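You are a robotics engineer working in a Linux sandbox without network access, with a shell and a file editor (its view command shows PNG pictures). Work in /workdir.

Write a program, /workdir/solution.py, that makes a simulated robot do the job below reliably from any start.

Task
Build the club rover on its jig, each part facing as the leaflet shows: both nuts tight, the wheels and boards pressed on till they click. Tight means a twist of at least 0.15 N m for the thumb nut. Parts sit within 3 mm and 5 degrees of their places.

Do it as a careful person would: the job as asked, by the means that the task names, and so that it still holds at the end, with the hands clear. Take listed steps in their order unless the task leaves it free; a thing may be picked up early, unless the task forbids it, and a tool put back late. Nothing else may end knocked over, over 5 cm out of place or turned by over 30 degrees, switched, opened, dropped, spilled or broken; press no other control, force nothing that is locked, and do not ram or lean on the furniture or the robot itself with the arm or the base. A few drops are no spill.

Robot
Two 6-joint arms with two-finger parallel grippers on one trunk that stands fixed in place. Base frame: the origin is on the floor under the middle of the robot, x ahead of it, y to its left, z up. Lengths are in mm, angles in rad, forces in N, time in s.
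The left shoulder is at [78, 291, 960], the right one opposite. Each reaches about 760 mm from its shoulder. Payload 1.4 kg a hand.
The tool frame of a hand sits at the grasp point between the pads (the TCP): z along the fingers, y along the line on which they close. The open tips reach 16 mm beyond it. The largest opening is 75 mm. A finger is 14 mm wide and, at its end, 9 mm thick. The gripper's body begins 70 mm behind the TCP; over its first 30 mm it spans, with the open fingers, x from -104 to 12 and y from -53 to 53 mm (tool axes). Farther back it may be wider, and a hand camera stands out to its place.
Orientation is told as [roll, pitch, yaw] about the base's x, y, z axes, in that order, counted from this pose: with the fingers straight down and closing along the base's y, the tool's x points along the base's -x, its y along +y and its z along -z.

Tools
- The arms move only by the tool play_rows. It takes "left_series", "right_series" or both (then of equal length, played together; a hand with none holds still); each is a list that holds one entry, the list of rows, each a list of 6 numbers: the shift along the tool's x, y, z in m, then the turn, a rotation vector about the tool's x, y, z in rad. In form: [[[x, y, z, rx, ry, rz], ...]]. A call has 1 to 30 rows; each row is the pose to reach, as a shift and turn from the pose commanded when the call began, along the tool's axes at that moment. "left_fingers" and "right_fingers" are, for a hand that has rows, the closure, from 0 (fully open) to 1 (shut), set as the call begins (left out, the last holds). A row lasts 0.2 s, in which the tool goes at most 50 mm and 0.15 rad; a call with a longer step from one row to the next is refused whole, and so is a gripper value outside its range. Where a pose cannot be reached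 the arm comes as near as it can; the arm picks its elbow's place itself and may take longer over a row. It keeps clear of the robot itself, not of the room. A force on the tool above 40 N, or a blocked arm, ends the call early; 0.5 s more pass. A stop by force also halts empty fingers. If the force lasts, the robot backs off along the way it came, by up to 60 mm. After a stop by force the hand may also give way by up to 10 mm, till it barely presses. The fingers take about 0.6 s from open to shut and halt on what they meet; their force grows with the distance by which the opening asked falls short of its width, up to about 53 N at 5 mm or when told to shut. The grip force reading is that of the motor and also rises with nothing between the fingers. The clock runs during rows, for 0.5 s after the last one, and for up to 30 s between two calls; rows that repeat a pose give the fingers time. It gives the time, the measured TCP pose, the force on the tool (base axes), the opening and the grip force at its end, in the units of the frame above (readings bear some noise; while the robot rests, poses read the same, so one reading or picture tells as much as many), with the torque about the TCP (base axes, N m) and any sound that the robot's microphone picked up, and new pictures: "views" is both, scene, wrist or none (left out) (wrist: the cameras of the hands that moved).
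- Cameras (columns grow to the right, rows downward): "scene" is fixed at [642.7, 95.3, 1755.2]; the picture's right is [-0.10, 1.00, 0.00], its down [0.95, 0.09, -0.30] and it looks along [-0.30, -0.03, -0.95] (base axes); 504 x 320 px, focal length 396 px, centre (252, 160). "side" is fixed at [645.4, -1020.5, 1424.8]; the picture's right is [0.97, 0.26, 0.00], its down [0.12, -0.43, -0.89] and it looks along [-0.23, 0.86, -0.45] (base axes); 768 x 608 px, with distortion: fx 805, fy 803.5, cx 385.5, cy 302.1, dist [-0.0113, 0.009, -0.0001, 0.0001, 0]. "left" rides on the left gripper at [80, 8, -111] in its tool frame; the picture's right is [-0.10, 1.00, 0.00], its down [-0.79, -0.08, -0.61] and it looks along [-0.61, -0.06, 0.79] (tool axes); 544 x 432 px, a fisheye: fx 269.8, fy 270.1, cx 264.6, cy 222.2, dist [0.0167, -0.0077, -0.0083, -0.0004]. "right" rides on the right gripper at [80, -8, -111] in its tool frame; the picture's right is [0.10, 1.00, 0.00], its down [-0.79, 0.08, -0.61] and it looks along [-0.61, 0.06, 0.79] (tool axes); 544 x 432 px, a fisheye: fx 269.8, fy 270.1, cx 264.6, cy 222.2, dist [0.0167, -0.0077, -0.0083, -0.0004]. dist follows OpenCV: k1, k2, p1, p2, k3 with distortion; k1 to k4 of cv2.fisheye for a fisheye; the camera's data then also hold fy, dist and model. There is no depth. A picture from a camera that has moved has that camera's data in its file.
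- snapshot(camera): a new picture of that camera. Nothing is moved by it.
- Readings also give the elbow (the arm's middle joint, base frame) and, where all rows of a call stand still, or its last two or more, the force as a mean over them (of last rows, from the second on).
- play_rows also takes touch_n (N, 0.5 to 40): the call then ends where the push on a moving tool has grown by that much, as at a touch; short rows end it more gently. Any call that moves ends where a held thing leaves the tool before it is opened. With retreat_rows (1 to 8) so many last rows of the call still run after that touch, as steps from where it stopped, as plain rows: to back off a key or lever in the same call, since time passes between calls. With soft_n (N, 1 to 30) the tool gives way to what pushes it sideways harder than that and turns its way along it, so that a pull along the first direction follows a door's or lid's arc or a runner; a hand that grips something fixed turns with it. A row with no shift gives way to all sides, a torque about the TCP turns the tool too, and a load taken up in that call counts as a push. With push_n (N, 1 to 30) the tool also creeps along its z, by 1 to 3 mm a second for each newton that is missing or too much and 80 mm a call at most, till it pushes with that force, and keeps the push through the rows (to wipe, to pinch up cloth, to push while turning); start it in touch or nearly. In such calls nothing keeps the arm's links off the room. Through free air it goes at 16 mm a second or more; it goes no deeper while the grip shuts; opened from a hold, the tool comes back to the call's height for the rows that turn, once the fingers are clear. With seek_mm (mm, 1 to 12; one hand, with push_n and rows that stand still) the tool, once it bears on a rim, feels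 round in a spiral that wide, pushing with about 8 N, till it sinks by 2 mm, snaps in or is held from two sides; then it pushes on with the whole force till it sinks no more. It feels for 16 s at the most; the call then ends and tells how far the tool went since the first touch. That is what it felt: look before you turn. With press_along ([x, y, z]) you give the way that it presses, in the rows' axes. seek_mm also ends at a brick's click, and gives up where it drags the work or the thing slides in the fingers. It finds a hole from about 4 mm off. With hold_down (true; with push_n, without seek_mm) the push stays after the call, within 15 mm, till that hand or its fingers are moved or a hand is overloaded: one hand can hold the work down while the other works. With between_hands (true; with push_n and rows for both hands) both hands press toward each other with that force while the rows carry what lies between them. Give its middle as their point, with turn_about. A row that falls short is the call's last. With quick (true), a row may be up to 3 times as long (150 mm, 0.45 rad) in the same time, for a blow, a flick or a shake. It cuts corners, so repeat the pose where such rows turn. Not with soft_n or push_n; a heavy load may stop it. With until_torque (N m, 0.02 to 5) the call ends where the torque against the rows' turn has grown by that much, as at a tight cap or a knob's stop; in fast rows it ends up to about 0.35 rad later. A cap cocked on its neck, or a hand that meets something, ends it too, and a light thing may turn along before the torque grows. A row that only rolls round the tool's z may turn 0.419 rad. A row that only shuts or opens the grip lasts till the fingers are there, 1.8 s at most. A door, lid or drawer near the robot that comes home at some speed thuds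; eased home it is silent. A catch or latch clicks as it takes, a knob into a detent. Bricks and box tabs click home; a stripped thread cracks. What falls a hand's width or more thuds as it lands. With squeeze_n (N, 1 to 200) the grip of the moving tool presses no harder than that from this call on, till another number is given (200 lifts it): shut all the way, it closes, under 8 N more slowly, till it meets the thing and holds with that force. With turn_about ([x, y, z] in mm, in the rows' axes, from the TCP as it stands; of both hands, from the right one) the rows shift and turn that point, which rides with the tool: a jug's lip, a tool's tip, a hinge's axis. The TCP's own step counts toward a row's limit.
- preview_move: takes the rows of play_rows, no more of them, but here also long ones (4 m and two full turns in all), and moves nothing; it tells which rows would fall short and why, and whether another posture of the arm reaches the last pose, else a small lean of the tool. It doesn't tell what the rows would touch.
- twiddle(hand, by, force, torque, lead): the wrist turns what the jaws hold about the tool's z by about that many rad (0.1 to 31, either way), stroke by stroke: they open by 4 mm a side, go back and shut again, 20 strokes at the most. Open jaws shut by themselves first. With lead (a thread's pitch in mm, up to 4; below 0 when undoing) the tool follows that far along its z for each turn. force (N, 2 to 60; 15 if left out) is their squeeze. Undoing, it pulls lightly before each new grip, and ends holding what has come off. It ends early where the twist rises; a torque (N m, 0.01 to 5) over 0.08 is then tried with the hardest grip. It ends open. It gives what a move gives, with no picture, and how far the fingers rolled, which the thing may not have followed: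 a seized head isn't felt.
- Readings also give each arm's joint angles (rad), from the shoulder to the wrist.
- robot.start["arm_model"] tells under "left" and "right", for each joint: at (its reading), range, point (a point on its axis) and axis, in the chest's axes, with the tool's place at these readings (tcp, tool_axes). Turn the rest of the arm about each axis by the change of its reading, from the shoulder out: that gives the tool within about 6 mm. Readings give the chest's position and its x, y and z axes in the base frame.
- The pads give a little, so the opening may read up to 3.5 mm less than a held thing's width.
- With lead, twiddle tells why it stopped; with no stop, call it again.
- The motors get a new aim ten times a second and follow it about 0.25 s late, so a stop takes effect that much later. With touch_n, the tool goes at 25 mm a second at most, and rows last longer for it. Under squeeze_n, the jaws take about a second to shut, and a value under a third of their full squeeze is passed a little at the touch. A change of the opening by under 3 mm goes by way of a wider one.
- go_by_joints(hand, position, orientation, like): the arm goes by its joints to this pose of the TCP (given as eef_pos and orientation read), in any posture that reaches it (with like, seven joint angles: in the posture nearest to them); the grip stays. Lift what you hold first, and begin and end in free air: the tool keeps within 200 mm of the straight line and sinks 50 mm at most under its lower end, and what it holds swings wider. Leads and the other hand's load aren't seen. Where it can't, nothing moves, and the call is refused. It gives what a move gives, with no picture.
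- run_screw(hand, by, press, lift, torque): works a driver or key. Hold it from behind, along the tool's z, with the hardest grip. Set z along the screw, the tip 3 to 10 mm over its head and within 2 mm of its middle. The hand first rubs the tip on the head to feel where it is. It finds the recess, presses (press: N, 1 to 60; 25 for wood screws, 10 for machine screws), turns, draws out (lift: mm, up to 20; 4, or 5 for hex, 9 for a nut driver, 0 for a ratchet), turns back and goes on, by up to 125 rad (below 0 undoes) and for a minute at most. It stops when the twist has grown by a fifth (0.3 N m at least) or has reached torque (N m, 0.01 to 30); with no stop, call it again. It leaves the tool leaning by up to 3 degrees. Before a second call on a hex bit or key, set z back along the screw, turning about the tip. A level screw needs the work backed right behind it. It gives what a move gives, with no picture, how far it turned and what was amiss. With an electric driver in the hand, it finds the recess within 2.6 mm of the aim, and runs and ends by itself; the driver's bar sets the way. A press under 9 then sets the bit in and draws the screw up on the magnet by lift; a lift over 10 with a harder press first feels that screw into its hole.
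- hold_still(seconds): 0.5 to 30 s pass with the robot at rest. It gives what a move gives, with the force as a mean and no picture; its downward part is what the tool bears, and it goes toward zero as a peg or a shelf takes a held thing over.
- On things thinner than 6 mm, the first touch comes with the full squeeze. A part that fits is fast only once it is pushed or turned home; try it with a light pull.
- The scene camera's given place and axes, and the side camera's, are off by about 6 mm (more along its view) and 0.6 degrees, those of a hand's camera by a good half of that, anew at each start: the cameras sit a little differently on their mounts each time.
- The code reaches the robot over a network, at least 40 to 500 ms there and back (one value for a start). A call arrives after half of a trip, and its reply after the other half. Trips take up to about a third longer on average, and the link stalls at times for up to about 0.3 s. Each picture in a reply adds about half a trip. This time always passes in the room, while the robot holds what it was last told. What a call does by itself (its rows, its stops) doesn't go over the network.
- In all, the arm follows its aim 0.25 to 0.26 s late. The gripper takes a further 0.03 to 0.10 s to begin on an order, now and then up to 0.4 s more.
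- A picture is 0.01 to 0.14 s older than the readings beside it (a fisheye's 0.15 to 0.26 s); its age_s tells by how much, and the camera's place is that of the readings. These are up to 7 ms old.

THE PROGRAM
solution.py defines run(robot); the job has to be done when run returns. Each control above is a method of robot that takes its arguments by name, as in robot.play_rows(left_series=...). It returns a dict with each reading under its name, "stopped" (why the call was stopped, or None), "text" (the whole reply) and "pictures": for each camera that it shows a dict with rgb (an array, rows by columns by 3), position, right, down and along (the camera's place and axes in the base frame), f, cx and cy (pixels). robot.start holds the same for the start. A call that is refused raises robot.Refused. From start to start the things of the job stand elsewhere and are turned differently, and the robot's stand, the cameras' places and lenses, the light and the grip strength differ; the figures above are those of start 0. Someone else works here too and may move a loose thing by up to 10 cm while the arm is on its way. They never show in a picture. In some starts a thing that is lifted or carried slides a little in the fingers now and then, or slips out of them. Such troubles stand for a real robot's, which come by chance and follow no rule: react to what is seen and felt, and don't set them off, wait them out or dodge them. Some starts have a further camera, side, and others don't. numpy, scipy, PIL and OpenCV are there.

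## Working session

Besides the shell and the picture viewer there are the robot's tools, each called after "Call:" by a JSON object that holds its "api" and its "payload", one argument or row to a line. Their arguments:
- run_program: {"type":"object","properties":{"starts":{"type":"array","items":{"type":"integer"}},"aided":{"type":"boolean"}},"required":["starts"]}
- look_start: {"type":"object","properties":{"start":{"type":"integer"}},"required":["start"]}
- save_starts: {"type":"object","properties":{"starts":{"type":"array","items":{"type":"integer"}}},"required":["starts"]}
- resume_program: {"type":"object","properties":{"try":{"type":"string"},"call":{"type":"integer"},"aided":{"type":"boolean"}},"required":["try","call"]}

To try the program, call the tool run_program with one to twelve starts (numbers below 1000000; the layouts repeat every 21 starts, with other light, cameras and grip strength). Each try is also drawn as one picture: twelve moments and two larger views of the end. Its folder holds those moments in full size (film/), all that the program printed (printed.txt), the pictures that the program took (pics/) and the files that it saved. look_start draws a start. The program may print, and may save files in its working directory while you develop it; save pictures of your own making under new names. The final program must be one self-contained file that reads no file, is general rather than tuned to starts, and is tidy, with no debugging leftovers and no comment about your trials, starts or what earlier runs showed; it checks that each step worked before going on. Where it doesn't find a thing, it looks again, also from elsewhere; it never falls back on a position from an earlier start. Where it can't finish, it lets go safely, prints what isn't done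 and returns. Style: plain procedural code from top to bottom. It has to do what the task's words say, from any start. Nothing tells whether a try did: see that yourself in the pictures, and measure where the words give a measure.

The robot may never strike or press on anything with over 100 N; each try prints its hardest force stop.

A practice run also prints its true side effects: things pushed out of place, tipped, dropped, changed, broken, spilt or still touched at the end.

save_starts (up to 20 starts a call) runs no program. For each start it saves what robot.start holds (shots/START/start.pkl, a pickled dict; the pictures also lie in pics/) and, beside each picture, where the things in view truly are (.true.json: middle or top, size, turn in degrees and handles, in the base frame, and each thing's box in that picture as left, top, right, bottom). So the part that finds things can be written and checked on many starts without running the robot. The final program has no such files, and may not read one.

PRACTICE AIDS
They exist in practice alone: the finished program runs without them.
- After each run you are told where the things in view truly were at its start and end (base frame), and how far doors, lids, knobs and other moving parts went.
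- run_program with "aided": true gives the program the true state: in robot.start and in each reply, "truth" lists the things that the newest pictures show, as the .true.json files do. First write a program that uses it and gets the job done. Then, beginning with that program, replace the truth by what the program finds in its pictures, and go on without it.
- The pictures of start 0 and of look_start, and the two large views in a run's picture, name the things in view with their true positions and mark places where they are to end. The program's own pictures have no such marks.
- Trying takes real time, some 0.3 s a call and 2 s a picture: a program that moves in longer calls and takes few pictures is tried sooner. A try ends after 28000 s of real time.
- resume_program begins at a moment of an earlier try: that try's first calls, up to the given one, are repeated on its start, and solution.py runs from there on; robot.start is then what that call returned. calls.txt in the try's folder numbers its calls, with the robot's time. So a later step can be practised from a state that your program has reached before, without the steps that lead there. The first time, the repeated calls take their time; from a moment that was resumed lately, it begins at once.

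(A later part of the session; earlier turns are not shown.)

```bash
cd /workdir/dev/src; cat h_move.py c_models.py i_find.py
```

```text
# ---------------------------------------------------------------- moving

ARM_BALLS = 11
STIFFNESS = np.array([80, 80, 80, 10, 10, 10]) * 1000.0
REST = {"left": np.array([0.9, -0.15, 1.45, 1.25, 0, 0]), "right": np.array([-0.9, -0.15, 1.45, 1.25, 0, 0])}


def take_readings(job, reply):
    for line in reply["text"].splitlines():
        if line.startswith("heard"):
            job.heard += line.replace(",", " ").split()[1:]
    for arm in job.arms.values():
        arm.q = joint_angles(arm.hand, read_pose(reply, arm.hand))[0]
        arm.gap = reply[arm.hand + "_finger_gap"]
        if arm.held is not None:
            arm.held.pose = actual(job, arm) @ arm.grip


def actual(job, arm):
    return true_tool(job, arm, arm.q)


def aimed(arm):
    return joint_angles(arm.hand, arm.aim)[0]


def commanded(job, arm):
    return true_tool(job, arm, aimed(arm))


def play(job, arm, path, gap=None, **options):
    """Plays rows of joint angles, and opens or shuts the fingers to `gap` as they begin. Gives the last reply."""
    aims = tool_pose(arm.hand, np.array(path))
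    if gap is not None:
        options[arm.hand + "_fingers"] = float(np.clip(1 - gap / 75, 0, 1))
    for first in range(0, len(aims), 30):
        batch = aims[first:first + 30]
        rows = to_step(inverse(arm.aim) @ batch) * (0.001, 0.001, 0.001, 1, 1, 1)
        reply = job.robot.play_rows(**{arm.hand + "_series": [rows.tolist()]}, **options)
        take_readings(job, reply)
        arm.aim = batch[-1]
        short = [f"{key}: {value}" for key, value in reply.items() if "out of reach" in key]
        if reply["stopped"] or short or "push_n" in options:
            arm.aim, arm.lost = read_pose(reply, arm.hand), True
        if short or (reply["stopped"] and "until_torque" not in options):
            raise Trouble(f"the {arm.hand} arm was stopped: {reply['stopped'] or short[0]}")
    return reply


def regain_aim(job, arm):
    """After a stop the commanded pose is known only roughly: command the present pose anew."""
    if arm.lost:
        aim = tool_pose(arm.hand, np.clip(arm.q, JOINT_LOW + 0.02, JOINT_HIGH - 0.02))
        angles = Rotation.from_matrix(aim[:3, :3] @ FINGERS_DOWN).as_euler("xyz")
        try:
            take_readings(job, job.robot.go_by_joints(hand=arm.hand, position=aim[:3, 3].tolist(), orientation=angles.tolist()))
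            arm.aim, arm.lost = aim, False
        except job.robot.Refused:
            pass


def timed(hand, path, pace):
    """Rows along a finely spaced path of joint angles: `pace` mm a row at most, easing in and out."""
    tools = tool_pose(hand, path)
    far, angle = apart(tools[:-1], tools[1:])
    run = np.r_[0, np.cumsum(np.maximum(far / pace, angle / min(8, pace / 3)) + 1e-9)]
    count = int(run[-1] + 1) + (run[-1] > 1.5)
    steps = np.ones(count)
    steps[[0, -1]] = 0.5
    at = np.cumsum(steps) / steps.sum() * run[-1]
    return np.stack([np.interp(at, run, angles) for angles in path.T], 1)


def between(start, end, count):
    """Poses on the straight way from one to another, both included."""
    step = to_step(inverse(start) @ end)
    poses = np.tile(EYE, (count, 1, 1))
    shares = np.linspace(0, 1, count)[:, None]
    poses[:, :3, :3], poses[:, :3, 3] = Rotation.from_rotvec(shares * step[3:]).as_matrix(), shares * step[:3]
    return start @ poses


def follow(job, arm, tools, pace=20.0, hold=0, gap=None, **options):
    """Commands the tool along true poses."""
    rows = timed(arm.hand, np.r_[[aimed(arm)], joints_for(job, arm, np.array(tools)[1:])], pace)
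    return play(job, arm, np.r_[rows, [rows[-1]] * hold] if hold else rows, gap, **options)


def glide(job, arm, goal, pace=20.0, hold=0, gap=None, **options):
    return follow(job, arm, between(commanded(job, arm), goal, 12), pace, hold, gap, **options)


def stay(job, arm, rows, gap=None, **options):
    return play(job, arm, [aimed(arm)] * rows, gap, **options)


def joints_for(job, arm, tools):
    q, room = solve(job, arm, tools)
    if np.min(room) < 0.002:
        raise Trouble(f"a pose is out of the {arm.hand} arm's reach")
    return q


def creep(job, arm, goal, rows=4, gap=None):
    """Goes slowly to a pose nearby in free air, and learns by how much the command must lead the soft joints."""
    q = joints_for(job, arm, goal)
    play(job, arm, np.linspace(aimed(arm), q + arm.lead, rows + 1)[1:], gap)
    arm.lead = arm.lead + 0.45 * (q - arm.q)


def hover(job, arm, goal, within, tries, spot=EYE):
    """Creeps until a spot on the tool is truly within so many mm of its goal, along each axis."""
    for _ in range(tries):
        creep(job, arm, goal, int(3 + apart(actual(job, arm), goal)[0] / 8))
        if (np.abs((goal @ spot - actual(job, arm) @ spot)[:3, 3]) <= within).all():
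            return True
    return False


def arm_spheres(job, arm, q, as_read=False):
    """Middles (one set for each row of q) and radii of spheres that cover an arm, truly or as its readings have it."""
    errors = arm.errors * (not as_read)
    upper, fore, wrist, flange, tool = link_poses(arm.hand, q + joint_errors(q, errors))
    hand = [(x, y, -75, 36) for x in (-80, -45, -10) for y in (-40, 0, 40)] + [(80, 0, -120, 28), (42, 0, -120, 22), (-44, 0, -125, 52)]
    hand += [(x, side * (arm.gap / 2 + 4), z, r) for side in SIDES for x, z, r in ((0, 9, 8), (-4, -3, 11), (-11, -18, 17), (-26, -36, 28))]
    hand += [(*carry(arm.grip, arm.held.kind.middle), arm.held.kind.radius)] if arm.held is not None else []
    groups = ((upper, [(0, 0, z, 48) for z in (70, 140, 200, 264)]), (fore, [(x, 0, 58, 46) for x in (50, 115, 180, 245)]),
              (wrist, [(0, 0, 74, 48), (-68, 0, 70, 44), (-45, 0, 30, 36)]), (tool, hand))
    middles = np.concatenate([carry(stand_pose(job, arm, errors) @ link, np.array(balls)[:, :3]) for link, balls in groups], -2)
    return middles, np.concatenate([np.array(balls)[:, 3] for _, balls in groups])


def arms_apart(job, arm, q, other_q, balls=None):
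    """Least distance from an arm at each row of q to the other arm, or to that one's first few spheres.

    The robot guards itself by its readings, so these must stay apart as well as the true arms.
    """
    gaps = []
    for as_read in (False, True):
        mine, radii = arm_spheres(job, arm, np.atleast_2d(q), as_read)
        theirs, their_radii = arm_spheres(job, job.arms[OTHER[arm.hand]], np.atleast_2d(other_q), as_read)
        gaps.append((norm(mine[:, :, None] - theirs[:, None, :balls]) - radii[:, None] - their_radii[:balls]).min((1, 2)))
    return np.min(gaps, 0)


def hand_points(arm):
    points = [pad_points(arm.gap)[::4], body_points(arm.gap)]
    return np.concatenate(points + ([carry(arm.grip, arm.held.kind.shape.corners)] if arm.held is not None else []))


def route(job, arm, goal_q):
    """A clear path of joint angles to the goal, or None. Where no plain way is clear, it first leads out of each end's narrows."""
    other, ends_q = job.arms[OTHER[arm.hand]], np.array([aimed(arm), goal_q])
    maps, points, ends = height_map(job, [arm.held, other.held]), hand_points(arm), true_tool(job, arm, ends_q)
    near, low = arms_apart(job, arm, ends_q, other.q), np.minimum(clearance(maps[0], ends, points), 0)

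    def is_clear(path):
        tools = true_tool(job, arm, path)
        away = np.array([far + 2 * angle for far, angle in (apart(end, tools) for end in ends)])
        clear = np.where(away.min(0) > 45, clearance(maps[2], tools, points) > 12,
                         clearance(maps[0], tools, points) > np.minimum(away.min(0) / 4, 3) + low[away.argmin(0)] - 1)
        return clear & (arms_apart(job, arm, path, other.q) > np.minimum((away / 5 + near[:, None] - 4).min(0), 35))
    random, exits = np.random.default_rng(0), [[q] for q in ends_q]
    for _ in range(5):
        outer = np.array([steps[-1] for steps in exits])
        for rise in (0, 25, 50, 90, 140, None):
            raised, room = solve(job, arm, shift(0, 0, rise or 0) @ true_tool(job, arm, outer))
            raised = np.where(room[:, None] > 0.03, raised, outer - np.eye(6)[1] * (140 if rise is None else rise) / 400)
            tucked = [np.r_[q[0], REST[arm.hand][1:]] for q in raised] if rise is None else []
            stops = exits[0] + [raised[0]] + tucked + [raised[1]] + exits[1][::-1]
            path = np.concatenate([np.linspace(a, b, int(np.abs(a - b).max() / 0.025) + 2) for a, b in zip(stops, stops[1:])])
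            if is_clear(path).all():
                return path
        for steps in exits:
            tried = np.clip(steps[-1] + random.normal(0, 0.11, (80, 6)), JOINT_LOW + (0.05, 0.05, 0.35, 0.05, 0.05, 0.05), JOINT_HIGH - 0.05)
            room = np.minimum(clearance(maps[2], true_tool(job, arm, tried), points), arms_apart(job, arm, tried, other.q))
            room = np.minimum(room, 70) - 30 * norm(tried - steps[-1])
            steps += next(([q] for q in tried[np.argsort(-room)[:25]] if is_clear(np.linspace(steps[-1], q, 12)).all()), [])
    return None


def way_to(job, arm, goal_q):
    """A clear path to these joint angles, or None. The other arm makes way if it must."""
    regain_aim(job, arm)
    other = job.arms[OTHER[arm.hand]]
    path = route(job, arm, goal_q) if arms_apart(job, arm, goal_q, other.q)[0] > 45 or other.held is not None else None
    if path is None and other.held is None and goal_q is not REST[arm.hand] and park(job, other):
        path = route(job, arm, goal_q)
    return path


def travel(job, arm, goal_q, gap=None):
    path = way_to(job, arm, goal_q)
    if path is None:
        raise Trouble(f"the {arm.hand} arm finds no clear way")
    rows = timed(arm.hand, path, 44)
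    play(job, arm, np.r_[rows, rows[-1:]], gap)
    arm.lead = 0.6 * (goal_q - arm.q)


def park(job, arm):
    """Takes an arm out of the way. Tells whether it had to move."""
    away = norm(arm.q - REST[arm.hand]) > 0.1
    if away:
        travel(job, arm, REST[arm.hand])
    return away


def travel_to(job, arm, goal, gap=None):
    travel(job, arm, joints_for(job, arm, goal), gap)


def look(job, arm):
    picture = job.robot.snapshot(camera=arm.hand)["pictures"][arm.hand]
    arm.q = joint_angles(arm.hand, camera_pose(picture) @ inverse(arm.mount))[0]
    if arm.held is not None:
        arm.held.pose = actual(job, arm) @ arm.grip
    view = hand_view(job, arm, picture)
    if arm.held is not None:
        arm.held.pose = actual(job, arm) @ arm.grip
    return view


def look_from(job, arm, q):
    """The picture from these joint angles, or None if the arm can't get there."""
    try:
        travel(job, arm, q)
    except Trouble:
        return None
    return hands_seen_from(job, look(job, arm))


def viewpoints(job, arm, target, distances):
    """Joint angles at which the hand's camera sees a point from clear air, with the lines of sight."""
    choices = np.arange(0, 360, 15), (-20, -5, 10, 25, 40, 55), distances, (0.1, 0.35, 0.58), (-0.3, 0, 0.3)
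    headings, tilts, fars, rises, asides = [values.ravel() for values in np.meshgrid(*choices)]
    tools = turn(2, np.radians(headings)) @ turn(1, -np.radians(tilts)) @ pose_of(FINGERS_DOWN, (0, 0, 0))
    cameras = tools @ mount_pose(arm)
    sights = (cameras @ turn(1, asides) @ turn(0, rises))[:, :3, 2]
    tools[:, :3, 3] = target - sights * fars[:, None] - cameras[:, :3, 3]
    q, room = solve(job, arm, tools)
    on_stand = carry(job.jig @ tools, np.array([(0, 0, 0), (80, 0, -111), (-90, 0, -80)]))[..., 0].min(1) < 205
    good = (room > 0.08) & ~on_stand & (sights[:, 2] < -0.3)
    good[good] = clearance(np.maximum(height_map(job, [arm.held])[2], MAT + 45), tools[good], hand_points(arm)) > 20
    return q[good], sights[good], fars[good]


def force_offset(job, arm, q, point, force):
    """How far the joints' command must lead for the soft joints to press with a force at a point."""
    tool = true_tool(job, arm, q)
    moved = true_tool(job, arm, q + 1e-4 * np.eye(6)) @ inverse(tool)
    return (carry(moved, point[None])[:, 0] - point) @ force / 1e-4 / STIFFNESS


def start_job(robot):
    job = Record(robot=robot, parts=new_parts(), heard=[], chassis=EYE, setting=SETTING,
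                 arms={hand: new_arm(robot.start, hand) for hand in HANDS})
    job.jig, _ = find_jig(robot.start["pictures"]["scene"])
    return job


# ---------------------------------------------------------------- the bench, the chassis and the gripper

TABLE, MAT, DECK = 740.0, 750.0, 773.6
SIDES = (-1, 1)
STUD = (27.3, 56.15)
STUD_TOP, SOCKET_TOP = DECK + 40.3, DECK + 8.4
BATTERY_BAY, MOTOR_BAY = (0.0, 47.75), (46.55, 46.2)
CONTROLLER_SOCKET, SONAR_SOCKET, LINE_SOCKET = (18.16, -20.8), (0.0, -59.1), (0.0, -80.3)


def frame(paint, x, y, z, wall):
    return [box(paint, (x[0], x[0] + wall), y, z), box(paint, (x[1] - wall, x[1]), y, z),
            box(paint, (x[0] + wall, x[1] - wall), (y[0], y[0] + wall), z),
            box(paint, (x[0] + wall, x[1] - wall), (y[1] - wall, y[1]), z)]


def socket(x, y, width, length):
    return [box("socket", about(x, width), about(y, length), (DECK, SOCKET_TOP)),
            box("slot", about(x, width - 4.9), about(y, length - 4.9), (SOCKET_TOP, SOCKET_TOP + 0.02))]


def chassis_solids():
    walls = (DECK, DECK + 5.5)
    solids = [box("blue", 120, 172, (DECK - 1.8, DECK))]
    solids += frame("white", (-19, 19), about(BATTERY_BAY[1], 64.3), walls, 2.37)
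    solids += socket(*SONAR_SOCKET, 15.9, 7.3) + socket(*LINE_SOCKET, 26.05, 7.3)
    for side in SIDES:
        stud = (side * STUD[0], STUD[1])
        solids += frame("white", about(side * MOTOR_BAY[0], 24.9), about(MOTOR_BAY[1], 71.35), walls, 2.37)
        solids += socket(side * CONTROLLER_SOCKET[0], CONTROLLER_SOCKET[1], 7.3, 44.05)
        solids += [rod("stud", 2, stud, (DECK, 7.6), (DECK + 22.4, 7.6), sides=12),
                   rod("steel", 2, stud, (DECK + 22.4, 4.7), (STUD_TOP, 4.7), sides=12)]
    return solids


def bench_solids():
    """The table, both work boards and the wooden blocks that are fixed to the green one."""
    block = 765.5
    solids = [box("table", (-500, 620), (-204.3, 560), (TABLE - 30, TABLE)),
              box("wood", 720, (-164.9, 144.9), (TABLE, MAT - 0.02)), box("mat", 712.5, (-161.1, 141.1), (MAT - 1, MAT)),
              box("wood", (366.2, 606), (65.9, 486), (TABLE, MAT - 0.02)), box("navy", (370, 602), (69.7, 482), (MAT - 1, MAT)),
              box("paper", (-346.2, -245.5), (-159.3, -144.8), (MAT, MAT + 0.2)),
              box("wood", about(260.4, 89), (-79.6, 99.8), (MAT, block))]
    for x, y, width, length in ((242.2, 61.2, 2.6, 41.3), (278.6, 61.2, 2.6, 41.3), (260.4, -9.5, 10.8, 2.6), (260.4, -71.7, 20.8, 2.6)):
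        solids.append(box("slot", about(x, width), about(y, length), (block, block + 0.02)))
    for side in SIDES:
        solids += [box("wood", about(side * 64.85, 7.5), (-49.8, -15.4), (MAT, 772.7)),
                   box("wood", about(side * 47.8, 14.4), (87, 92.3), (MAT, 772.3)),
                   box("wood", about(side * 48.7, 12.3), (-93.5, -88.2), (MAT, 772.7)),
                   box("wood", about(side * 48, 14.8), 172, (MAT, 771.6)),
                   box("wood", about(side * 160.8, 29.4), about(65.5, 58.2), (MAT, 760.2)),
                   box("wood", about(-260.8 + side * 35.1, 7.4), about(-80, 39.4), (MAT, 757.8))]
    return solids


def finger_solids(gap):
    """Both fingers in the tool's frame. Each section: z, x from and to, thickness at both of these."""
    sections = ((15.5, -4.6, 5.8, 2.7, 2.7), (6.3, -13.6, 6.1, 3.4, 4.3), (-12, -26.8, 6.3, 4, 7.3), (-38.4, -60, 6.3, 4, 18.3))
    solids = []
    for side in SIDES:
        rings = [[(x, side * (gap / 2 + y), z) for x, y in ((back, 0), (front, 0), (front, thick), (back, thin))]
                 for z, back, front, thin, thick in sections]
        solids += [loft("grey", near, far) for near, far in zip(rings, rings[1:])]
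    return solids


BENCH = model(bench_solids(), 3)
CHASSIS = model(chassis_solids(), 2)
SETTING = model(BENCH.solids + CHASSIS.solids, 3)
PALM = model([box("grey", (-104, 12), 130, (-111, -44)), box("grey", (-70, 6), 125, (-44, -38.4))])


# ---------------------------------------------------------------- finding the parts

def surroundings(job, part):
    return [(job.setting, EYE)] + known_parts(job, part)


def hands_seen_from(job, view):
    """The view, with the robot's own stand and other gripper among the things that may hide something."""
    other = job.arms[OTHER[view.hand]]
    tool = actual(job, other)
    view.near = view.near[:2] + [(PALM, tool), (model(finger_solids(other.gap), 20), tool), (ROBOT_PLATE, inverse(job.jig))]
    return view


def refit(job, part, pose, views, doubt=(3, 3, 3, 0.08, 0.08, 0.08), reaches=(8, 4, 2)):
    return fit_edges(part.kind.shape, pose, views, surroundings(job, part), doubt, reaches, shift(part.kind.middle))


def refit_widely(job, part, pose, views, far, angle):
    """Fits a part whose pose may be off by about so many mm and rad."""
    random, middle = np.random.default_rng(0), shift(part.kind.middle)
    doubt = np.array([far] * 3 + [angle] * 3)
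    best = refit(job, part, pose, views, doubt * 0.7)
    for step in random.normal(0, 0.7, (14 if best.score < 0.5 else 0, 6)) * doubt:
        found = fit_edges(part.kind.shape, pose @ middle @ from_step(step) @ inverse(middle), views, surroundings(job, part),
                          doubt * 0.7, (8, 4, 2), middle, pose)
        best = found if found.score > 1.03 * best.score else best
    return best


def laid_flat(job, part, pose):
    """The resting pose next to this one if the floor under the part is level, else None."""
    kind = part.kind
    corners = carry(pose, kind.shape.corners)
    floors = corners[:, 2] - clearance(height_map(job, [part])[0], pose, kind.shape.corners[:, None])
    low = corners[:, 2] < corners[:, 2].min() + 3
    for rest in kind.rests:
        ups = (rest.pose @ kind.turns)[:, 2, :3]
        up = pose[:3, :3] @ ups[(ups @ pose[2, :3]).argmax()]
        if up[2] > np.cos(np.radians(9)):
            middle = carry(pose, kind.middle)
            flat = shift(middle) @ from_step(np.r_[0, 0, 0, np.cross(up, (0, 0, 1))]) @ shift(-middle) @ pose
            drop = carry(flat, kind.shape.corners)[:, 2].min() - floors[low].max()
            if abs(drop) < 3 and (floors[low] > floors[low].max() - 0.5).mean() > 0.3:
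                return shift(0, 0, -drop) @ flat
    return None


def refit_lying(job, part, pose, views, reaches=(6, 3, 2)):
    """Fits a loose part, flat on the floor if it seems to lie so."""
    found = refit(job, part, pose, views, (2, 2, 1, 0.04, 0.04, 0.04), reaches)
    flat = laid_flat(job, part, found.pose)
    if flat is not None:
        pivot = inverse(flat) @ shift(carry(flat, part.kind.middle))
        lying = fit_edges(part.kind.shape, flat, views, surroundings(job, part), (2, 2, 0.2, 0.001, 0.001, 0.04), (3, 2), pivot)
        if lying.score > 0.88 * found.score:
            return lying
    return found


def refit_held(job, arm, views):
    """Fits the held part, which can hardly move but along the pads. Where it doesn't fit, it may have slid there."""
    def fit(slide):
        grip = from_step(slide) @ arm.grip
        return fit_edges(arm.held.kind.shape, actual(job, arm) @ grip, views, surroundings(job, arm.held),
                         (1.5, 0.6, 1.5, 0.015, 0.06, 0.015), (8, 4, 2), inverse(grip))
    found = fit(np.zeros(6))
    if found.score < 0.4:
        slid = max((fit(np.array([x, 0, z, 0, angle, 0])) for x in (-4, 0, 4) for z in (-1, 4) for angle in (-0.22, 0, 0.22)),
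                   key=lambda found: found.score)
        if slid.score > 1.2 * found.score:
            return slid
    return found


def refit_chassis(job, views):
    """The chassis has some play in the jig; the parts that are built in go with it."""
    found = fit_edges(CHASSIS, job.chassis, views, [(BENCH, EYE)] + known_parts(job), (0.7, 0.7, 0.1, 0.001, 0.001, 0.007), (4, 2), shift(0, 0, DECK))
    if found.score > 0.25:
        for part in job.parts:
            if part.done:
                part.pose = found.pose @ inverse(job.chassis) @ part.pose
        job.chassis = found.pose
        job.setting = model(BENCH.solids + [moved(solid, found.pose) for solid in CHASSIS.solids], 3)
    return found.score
```

```bash
cd /workdir/dev/src; cat j_plan.py l_turn.py g_clear.py
```

```text
# ---------------------------------------------------------------- choosing grasps

def grasps_for(kind):
    if kind.grasps is None:
        kind.grasps = grasps_of(kind.shape, kind.pinches)
    return kind.grasps


def some_grasps(grasps, chosen):
    return Record(poses=grasps.poses[chosen], widths=grasps.widths[chosen], costs=grasps.costs[chosen])


def seat_costs(job, arm, part, grasps, maps):
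    """For each grasp the cost of bringing the part into its place, and the part's pose there.

    The part goes the last `drop` mm without the fingers needing room. The clamp's holes allow a slant.
    """
    slants = np.array((0, 4, -4, 8, -8) if part.kind is CLAMP else (0,))
    seats = job.chassis @ shift(-part.way * part.drop) @ part.home @ turn(0, np.radians(slants))[:, None] @ part.kind.turns
    seats = seats.reshape(-1, 4, 4)
    sunk = shift(1.5 * part.way - 2.5 * UP) if part.kind is WHEEL else EYE
    cost = grasp_table(job, arm, grasps, sunk @ seats, maps, 2, -part.way * (part.stroke + 8 - part.drop))[0]
    cost += np.repeat(np.abs(slants) / 8, len(part.kind.turns))[:, None]
    return cost.min(0), seats[cost.argmin(0)]


def free_spots(job, part, maps):
    """A few well separated spots on the mat where there is room to lay the part down, the best first."""
    free = (maps[1] < MAT + 1) & (maps[0] > MAT - 0.01)
    room = cv2.distanceTransform(free.astype(np.uint8), cv2.DIST_L2, 3)
    spots = np.mgrid[-330:331:10, -140:121:10].reshape(2, -1).T
    spare = room[spots[:, 1] - MAP_CORNER[1], spots[:, 0] - MAP_CORNER[0]] - part.kind.radius
    feet = carry(inverse(job.jig), np.array(list(ARM_FOOT.values())))[:, :2]
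    awkward = np.abs(norm(spots[:, None] - feet) - 400)
    cost = np.where(spare > 4, awkward.min(1) / 100 + awkward.max(1) / 200 - np.minimum(spare, 30) / 20, np.inf)
    chosen = []
    while np.isfinite(cost.min()) and len(chosen) < 4:
        chosen.append(spots[cost.argmin()])
        cost[norm(spots - chosen[-1]) < 90] = np.inf
    return chosen


def set_downs(job, part, maps):
    """Poses in which the part may be laid down on the way, each with a cost for the chance that it topples."""
    for spot in free_spots(job, part, maps):
        for rest in part.kind.rests:
            if rest.tipping > 9:
                round_on_top = part.kind.round_about is not None and abs(rest.pose[2, part.kind.round_about]) > 0.9
                for yaw in range(0, 1 if round_on_top else 360, 30):
                    yield shift(*spot, MAT) @ turn(2, np.radians(yaw)) @ rest.pose, 3 + 12 / rest.tipping


def thinned(cost, count):
    """Indices of the cheapest few grasps and of an even choice among the other possible ones."""
    possible = np.flatnonzero(np.isfinite(cost))
    return np.r_[possible[np.argsort(cost[possible])[:count // 4]], possible[::len(possible) // count + 1]]


def askew_grasps(kind):
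    """Grasps that miss a pinch's direction by some degrees. They serve to shift a part, which may turn in the fingers."""
    true = some_grasps(grasps_for(kind), thinned(grasps_for(kind).costs, 350))
    skin, found = appearances(kind)[0].reshape(-1, 3)[::29], []
    for angle in np.radians((11, 22, 34)):
        for way in np.radians(np.arange(0, 360, 45)):
            poses = true.poses @ from_step(np.array([0, 0, 0, np.cos(way), 0, np.sin(way)]) * angle)
            x, y, z = np.moveaxis(carry(inverse(poses), skin), -1, 0)
            between_fingers = (z < 18) & (x < 9) & (x > np.minimum(1.2 * z - 22, -9))
            low, high = np.where(between_fingers, y, 99).min(1), np.where(between_fingers, y, -99).max(1)
            poses[:, :3, 3] += poses[:, :3, 1] * (low + high)[:, None] / 2
            good = (high - low < 66) & (high - low > true.widths - 2) & (z.min(1) > -38)
            found.append((poses[good], np.ceil((high - low)[good] / 2) * 2, true.costs[good] + 4 * angle, true.poses[good], true.widths[good]))
    return Record(**dict(zip(("poses", "widths", "costs", "true_poses", "true_widths"), map(np.concatenate, zip(*found)))))


def meeting_poses(job):
    """Poses of a part, turned every way, low over the bench between the two arms."""
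    poses = np.tile(EYE, (1500, 1, 1))
    poses[:, :3, :3] = Rotation.random(len(poses), random_state=0).as_matrix()
    poses[:, :3, 3] = carry(inverse(job.jig), np.array([(420, 0, 880), (480, 0, 890), (390, 0, 900)]))[np.arange(len(poses)) % 3]
    return poses


def hands_apart(giving, width, takings, widths):
    """The least distance between a gripper on a part and another one at each of these grasps, also while that one comes."""
    space = np.zeros(len(takings))
    for other in np.unique(widths):
        points = np.r_[pad_points(other + 10)[::2], pad_points(other, False)[:40], body_points(other + 10)[::2]]
        poses = inverse(giving) @ takings[widths == other]
        poses = np.float32([poses, shift(0, 0, 14) @ poses, poses @ shift(0, 0, -14)])
        space[widths == other] = distance_to_gripper(carry(poses, np.float32(points)), width).min((0, 2))
    return space


def meeting_room(job, arm, tools):
    """The room that an arm has to its limits at these poses in the air and on the way to them."""
    room = np.minimum(solve(job, arm, tools)[1], solve(job, arm, tools @ shift(0, 0, -STANDOFF - 20))[1])
    return np.where(tools[..., 2, 2] < 0.1, room, 0)


def meeting_ease(job, giver, giving, taking, poses, maps):
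    """How well two hands can hold a part at each of these poses: the least of their margins, 1 being ample."""
    taker = job.arms[OTHER[giver.hand]]
    holds = (giver, poses @ giving), (taker, poses @ taking)
    q, other_q = [solve(job, arm, tools)[0] for arm, tools in holds]
    margins = [meeting_room(job, arm, tools) / 0.6 for arm, tools in holds]
    margins += [clearance(maps[2], tools, body_points(40)[::2]) / 70 for _, tools in holds]
    margins += [arms_apart(job, giver, q, other_q, ARM_BALLS) / 70, arms_apart(job, taker, other_q, q, ARM_BALLS) / 70]
    return np.min(margins, 0)


def best_meeting(job, giver, giving, taking, pose, maps):
    random = np.random.default_rng(0)
    for size in np.geomspace(1, 0.3, 6):
        steps = random.normal(0, size, (100, 6)) * (25, 25, 25, 0.15, 0.15, 0.15)
        tried = pose @ np.array([EYE] + [from_step(step) for step in steps])
        ease = meeting_ease(job, giver, giving, taking, tried, maps)
        pose = tried[(np.minimum(ease, 0.9) - tried[:, 2, 3] / 600).argmax()]
    return pose


def hand_overs(job, giver, grasps, givings, to_go, maps):
    """For grasps of one hand, the cheapest way on by the other hand: cost, the other's grasp, and where they meet."""
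    meetings, takings = meeting_poses(job), np.unique(thinned(to_go, 50))
    taken = some_grasps(grasps, takings)
    their_room = meeting_room(job, job.arms[OTHER[giver.hand]], meetings[:, None] @ taken.poses)
    for index in givings if len(takings) else ():
        giving = grasps.poses[index]
        room = np.minimum(meeting_room(job, giver, meetings @ giving)[:, None], their_room)
        space = hands_apart(giving, grasps.widths[index], taken.poses, taken.widths)
        cost = to_go[takings] + 2 * taken.poses[:, :3, 2] @ giving[:3, 2] + np.maximum(9 - space, 0) / 2 + 0.4 / np.maximum(room.max(0), 0.1)
        cost[(space < 2) | (room.max(0) < 0.15)] = np.inf
        for choice in np.argsort(cost)[:min(3, np.isfinite(cost).sum())]:
            poses = meetings[np.argsort(-room[:, choice])[:8]]
            ease = meeting_ease(job, giver, giving, taken.poses[choice], poses, maps)
            if ease.max() > 0.25:
                yield index, cost[choice] + 4, takings[choice], poses[ease.argmax()]
                break


def for_both_arms(job, costs, *arguments):
    """A table of costs and one of poses, a row for each arm."""
    return map(np.array, zip(*[costs(job, arm, *arguments) for arm in job.arms.values()]))


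def plan_shift(job, part, maps):
    """An askew grasp with which to lift a part out of an awkward place, or None."""
    grasps, turns = askew_grasps(part.kind), part.kind.turns
    costs, lying = for_both_arms(job, grasp_costs, grasps, part.pose @ turns[::len(turns) // 8 + 1], maps, 4)
    slope = np.abs((lying @ grasps.poses)[..., 2, 1])
    costs += np.where(slope < 0.4, 4 * slope, np.inf) + np.random.default_rng(part.tries).random(costs.shape) * min(part.tries, 3) * 0.3
    hand, index = np.unravel_index(costs.argmin(), costs.shape)
    if np.isfinite(costs.min()):
        return Record(arm=job.arms[HANDS[hand]], grasp=grasps.poses[index], width=grasps.widths[index], start=lying[hand, index],
                      goal=None, final=False, taker=None, true=Record(grasp=grasps.true_poses[index], width=grasps.true_widths[index]),
                      cost=costs.min())
    return None


def plan_move(job, part):
    """The next move with a part: which arm takes it how, who takes it over, and where it goes. None if there is none.

    The move is final if it ends at the part's place. Otherwise the part is laid down to be grasped anew.
    """
    maps, grasps, turns = height_map(job, [part]), grasps_for(part.kind), part.kind.turns
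    takes, lying = for_both_arms(job, grasp_costs, grasps, part.pose @ turns, maps)
    to_go, goals = for_both_arms(job, seat_costs, part, grasps, maps)
    takes += np.random.default_rng(part.tries).random(takes.shape) * min(part.tries, 3) * 0.4
    final, passed_to = np.ones(to_go.shape, bool), np.full(to_go.shape, -1)
    if (takes + to_go).min() > 7.5 and np.isfinite(takes).any():
        chosen = np.unique(np.concatenate([thinned(cost, 70) for cost in (*takes, *to_go, grasps.costs)]))
        grasps = some_grasps(grasps, chosen)
        takes, lying, to_go, goals, final, passed_to = [table[:, chosen] for table in (takes, lying, to_go, goals, final, passed_to)]
        stops = [(*for_both_arms(job, grasp_costs, grasps, pose @ turns, maps), risk) for pose, risk in set_downs(job, part, maps)]
        direct, seats = to_go.copy(), goals.copy()
        for givings in (takes + np.inf, takes, np.min([takes] + [stop[0] for stop in stops], 0)):
            for hand, arm in enumerate(job.arms.values()):
                for index, cost, taking, pose in hand_overs(job, arm, grasps, np.unique(thinned(givings[hand], 60)), direct[1 - hand], maps):
                    if cost < to_go[hand, index]:
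                        to_go[hand, index], goals[hand, index], passed_to[hand, index] = cost, pose, taking
            for cost, poses, risk in stops * 3:
                through = cost + (cost + to_go).min() + risk
                better = through < to_go
                to_go[better], goals[better], final[better], passed_to[better] = through[better], poses[better], False, -1
            if (takes + to_go).min() < 12:
                break
    hand, index = np.unravel_index((takes + to_go).argmin(), takes.shape)
    if not np.isfinite(to_go[hand, index]) or takes[hand, index] > 4.5:
        return plan_shift(job, part, maps)
    move = Record(arm=job.arms[HANDS[hand]], grasp=grasps.poses[index], width=grasps.widths[index], start=lying[hand, index],
                  goal=goals[hand, index], final=final[hand, index], taker=None, true=None)
    move.cost = (takes + to_go).min()  #dbg
    taking = passed_to[hand, index]
    if taking >= 0:
        move.goal = best_meeting(job, move.arm, move.grasp, grasps.poses[taking], move.goal, maps)
        move.taker = Record(arm=job.arms[HANDS[1 - hand]], grasp=grasps.poses[taking], width=grasps.widths[taking], start=move.goal,
                            goal=seats[1 - hand, taking], final=True, true=None)
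    return move


def plan_pull(job, part):
    """How the tips of the shut fingers can draw a part to where it is easier to grasp: the arm, its pose on the part and the shift."""
    kind, maps, with_part = part.kind, height_map(job, [part]), height_map(job)
    skin, middle = carry(part.pose, appearances(kind)[0].reshape(-1, 3)[::7]), carry(part.pose, kind.middle)
    on_top = skin[(skin[:, 2] - norm(skin[:, :2] - middle[:2]) * 0.6).argmax()]
    tools = np.array([pointing(on_top, heading, tilt) @ turn(2, roll) for heading in range(0, 360, 8)
                      for tilt in (20, 35, 45, 52, 58) for roll in (0, np.pi / 2, -np.pi / 2)])
    tips = carry(tools, np.array([(x, y, 16) for x in (-5, 5) for y in (-4, 4)])) - on_top
    tools[:, :3, 3] -= np.c_[tips[..., :2].mean(1), tips[..., 2].min(1)]
    grasps, options = some_grasps(grasps_for(kind), thinned(grasps_for(kind).costs, 300)), []
    feet, floor = carry(inverse(job.jig), np.array(list(ARM_FOOT.values())))[:, :2], clearance(maps[0], part.pose, skin)
    for way in turn(2, np.radians(np.arange(0, 360, 15)))[:, :3, 0]:
        for length in (30, 55, 90):
            steps = np.array([shift(way * along) for along in np.linspace(8, length, 8)])
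            heights = clearance(maps[0], steps @ part.pose, skin)
            if heights.min() < min(floor, 0) - 1 or clearance(maps[1], steps[-1] @ part.pose, skin) < min(floor, 0) - 1:
                break
            takes = next(for_both_arms(job, grasp_costs, grasps, steps[-1] @ part.pose @ kind.turns[::6], maps)).min()
            gain = min(takes, 5) + np.abs(norm(middle[:2] + length * way[:2] - feet).min() - 430) / 40 + length / 100 + heights.max() / 4
            for arm in job.arms.values():
                cost = sum(reach_cost(job, arm, step @ tools) for step in (EYE, shift(0, 0, 20), steps[-1])) / 3 + gain
                clear = np.minimum(clearance(with_part[1], tools, body_points(0)), clearance(maps[1], steps[-1] @ tools, body_points(0)))
                cost += np.where((clear > 2) & (clearance(maps[1], tools, pad_points(0)) > 1), 2 / np.maximum(clear, 2), np.inf)
                options.append((cost.min(), arm, tools[cost.argmin()], way * length, on_top))
    best = min(options, key=lambda option: option[0], default=(np.inf,))
    if not np.isfinite(best[0]):
        raise Trouble(f"no hand can get at the {part.name}")
    return best[1:]


# ---------------------------------------------------------------- tightening a nut

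NUT_OPENING, NUT_TWIST, THREAD_PITCH = 38.0, 0.22, 0.8


def plan_strokes(job, part):
    """The arm and grasp that can turn a nut farthest, with the nut's poses along one clockwise stroke."""
    maps, grasps = height_map(job, [part]), grasps_for(NUT)
    seat = job.chassis @ shift(0, 0, 2.5) @ part.home
    poses, best = seat @ turn(2, -np.radians(np.arange(0, 720, 6))), None
    for arm in job.arms.values():
        cost, tools = grasp_table(job, arm, grasps, poses[:60], maps, (NUT_OPENING - 22.7) / 2, (0, 0, 6))
        cost, swing = np.r_[cost, cost], np.tile(solve(job, arm, tools)[0][..., 5], (2, 1))
        for length in range(24, 5, -1):
            windows = np.lib.stride_tricks.sliding_window_view(np.arange(120), length)[:60]
            total = cost[windows].mean(1) + cost[windows].max(1) / 2 + 40 / length
            total[np.abs(np.diff(swing[windows], axis=1)).max(1) > 0.5] = np.inf
            first, grasp = np.unravel_index(total.argmin(), total.shape)
            if total[first, grasp] < (best.cost if best else np.inf):
                best = Record(cost=total[first, grasp], arm=arm, grasp=grasps.poses[grasp], poses=poses[windows[first]])
    if best is None:
        raise Trouble(f"no hand can turn the {part.name}")
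    return best


def stroke(job, arm, plan, height, push):
    """Turns the nut through one stroke and swings the open fingers back. Gives the angle turned, and whether the twist stopped it."""
    sweep = np.radians(6) * (len(plan.poses) - 1)
    angles = np.linspace(0, sweep, int(sweep / 0.135) + 2)
    nuts = shift(0, 0, height) @ job.chassis @ plan.start @ turn(2, -angles)
    q = joints_for(job, arm, nuts @ plan.grasp)
    if np.abs((actual(job, arm) - nuts[0] @ plan.grasp)[:3, 3]).max() > 2.2:
        hover(job, arm, nuts[0] @ plan.grasp, 2.2, 2)
    rows = q + np.linspace(1, 0, len(q))[:, None] * arm.lead + [force_offset(job, arm, row, nuts[0, :3, 3], -push * UP) for row in q]
    stay(job, arm, 2, 0, squeeze_n=50)
    if not 19 < arm.gap < 25:
        raise Trouble("the nut is not between the fingers")
    reply = play(job, arm, rows[1:], until_torque=NUT_TWIST)
    reached = norm(q - arm.q).argmin()
    print(f" [{np.degrees(angles[reached]):.0f} {wrench(job, arm)[5]:.2f} g{arm.gap} z{(actual(job, arm) - nuts[reached] @ plan.grasp)[2, 3]:.1f}{' STOP' * bool(reply['stopped'])}]", end="")  #dbg
    back = (q + np.linspace(1, 0, len(q))[:, None] * arm.lead)[:reached:2][::-1]
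    play(job, arm, np.r_[[q[reached]] * 2, back, q[:1] + arm.lead], NUT_OPENING, quick=True)
    arm.lead = arm.lead + 0.4 * (q[0] - arm.q)
    return angles[reached], bool(reply["stopped"])


def tighten(job, part):
    """Turns a nut down, stroke by stroke, until it has twice in a row withstood the twist."""
    plan = plan_strokes(job, part)
    arm, plan.start = plan.arm, inverse(job.chassis) @ plan.poses[0]
    standoff = plan.poses[0] @ plan.grasp @ shift(0, 0, -STANDOFF)
    print("## tighten", arm.hand, show(standoff), len(plan.poses) * 6, "t", job.robot.last["time_s"])  #dbg
    travel_to(job, arm, standoff, NUT_OPENING)
    refit_chassis(job, [look(job, arm)])
    creep(job, arm, standoff @ shift(0, 0, STANDOFF - 14))
    turned, withstood, height = 0, 0, way_to_go(job, part)
    while withstood < 2 and turned < 9 * 2 * np.pi:
        left = np.clip(height - 2.3 - THREAD_PITCH * turned / (2 * np.pi), 0, 2.5)
        angle, stopped = stroke(job, arm, plan, left, 1.5 if turned < 6 and height > 3 else 0.3)
        turned, withstood = turned + angle, (withstood + 1) * stopped
    creep(job, arm, standoff, 5)
    print(" TIGHT", round(turned / 2 / np.pi, 1), "t", job.robot.last["time_s"])  #dbg
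    part.pose, part.fast = job.chassis @ shift(0, 0, 1) @ part.home, withstood >= 2
    views = [look(job, arm)]
    views += [view for view in [watch(job, arm, part)] if view]
    refit_chassis(job, views)
    check_place(job, part, views)


# ---------------------------------------------------------------- keeping clear

STANDOFF = 35.0
MAP_CORNER, MAP_SIZE = np.array([-700, -620]), (1400, 1100)
ROBOT_PLATE = model([box("grey", (-200, 180), 930, (800, 858))] + [
    rod("grey", 2, ARM_FOOT[hand][:2], (858, 130), (1010, 130), sides=8) for hand in HANDS], 50)
STUD_ROOM = model([rod("steel", 2, (side * STUD[0], STUD[1]), (DECK, 13), (STUD_TOP + 1, 13), sides=8) for side in SIDES], 50)
OBSTACLES = model([box("paper", 500, (184 + 6 * n, 400), (TABLE, TABLE + 12 * n + 6)) for n in range(23)] + [
    box("black", (400, 640), (75, 500), (TABLE, 800)), box("black", (-520, -385), (85, 300), (TABLE, 753))], 50)


def height_map(job, without=()):
    """Heights of all that stands on the bench, a cell a millimetre: with a small margin and with a wider one."""
    things = [(job.setting, EYE), (STUD_ROOM, job.chassis), (OBSTACLES, EYE), (ROBOT_PLATE, inverse(job.jig))]
    things += [(part.kind.shape, part.pose) for part in job.parts if part.pose is not None and not any(part is p for p in without)]
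    tops = [carry(pose, solid.corners) for shape, pose in things for solid in shape.solids]
    heights = np.full(MAP_SIZE[::-1], TABLE, np.float32)
    for corners in sorted(tops, key=lambda corners: corners[:, 2].max()):
        outline_ = cv2.convexHull(np.round(corners[:, :2] - MAP_CORNER).astype(np.int32))
        cv2.fillConvexPoly(heights, outline_, float(max(TABLE, corners[:, 2].max())))
    return [cv2.dilate(heights, np.ones((size, size))) for size in (1, 7, 25)]


def clearance(heights, poses, points):
    """Least height above the map of points that ride on each pose."""
    places = carry(poses.astype(np.float32), points.astype(np.float32))
    cells = np.clip((places[..., :2] - MAP_CORNER + 0.5).astype(np.int32), 0, np.array(MAP_SIZE) - 1)
    return (places[..., 2] - heights[cells[..., 1], cells[..., 0]]).min(-1)


def opening_for(width):
    return min(75.0, width + 14)


def reach_cost(job, arm, tools):
    q, room = solve(job, arm, tools)
    return np.where(room > 0.035, 0.06 / np.maximum(room, 0.01), np.inf)


def grasp_table(job, arm, grasps, poses, maps, slack, lift):
    """The cost of each grasp on a part at each of these poses (infinite: it can't be had), and the tool's poses.

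    The fingers need `slack` of room on each side, and the hand must also reach the pose shifted by `lift`.
    """
    tools = poses[:, None] @ grasps.poses
    cost = np.where(tools[..., 2, 2] < -0.45, grasps.costs + 1 + tools[..., 2, 2], np.inf)
    for change in (lambda t: t, lambda t: shift(lift) @ t, lambda t: t @ shift(0, 0, -STANDOFF)):
        left = np.isfinite(cost)
        cost[left] += reach_cost(job, arm, change(tools[left])) / 3
    for width in np.unique(grasps.widths):
        for points, tight, wide, need in hand_hull(width, slack):
            left = np.isfinite(cost) & (grasps.widths == width)
            if left.any():
                cost[left] += np.where(clearance(maps[tight], tools[left], points) > need, 0, np.inf)
                left &= np.isfinite(cost)
                cost[left] += np.clip(1 - clearance(maps[wide], tools[left], points) / (4 * need), 0, 1) * 0.7
    return cost, tools


@lru_cache(None)
def hand_hull(width, slack):
    """Points on the gripper's body and on its fingers, each with the maps to check them on and the room they need."""
    gap = min(75, width + 2 * slack)
    return (body_points(gap), 1, 2, 3), (np.r_[pad_points(gap), pad_points(width, False)[:30]], 0, 1, 1)


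def grasp_costs(job, arm, grasps, poses, maps, slack=5, lift=(0, 0, 25)):
    """For each grasp its least cost on a part at any of these poses, and the part's pose that gives it."""
    cost = grasp_table(job, arm, grasps, poses, maps, slack, lift)[0]
    return cost.min(0), poses[cost.argmin(0)]
```

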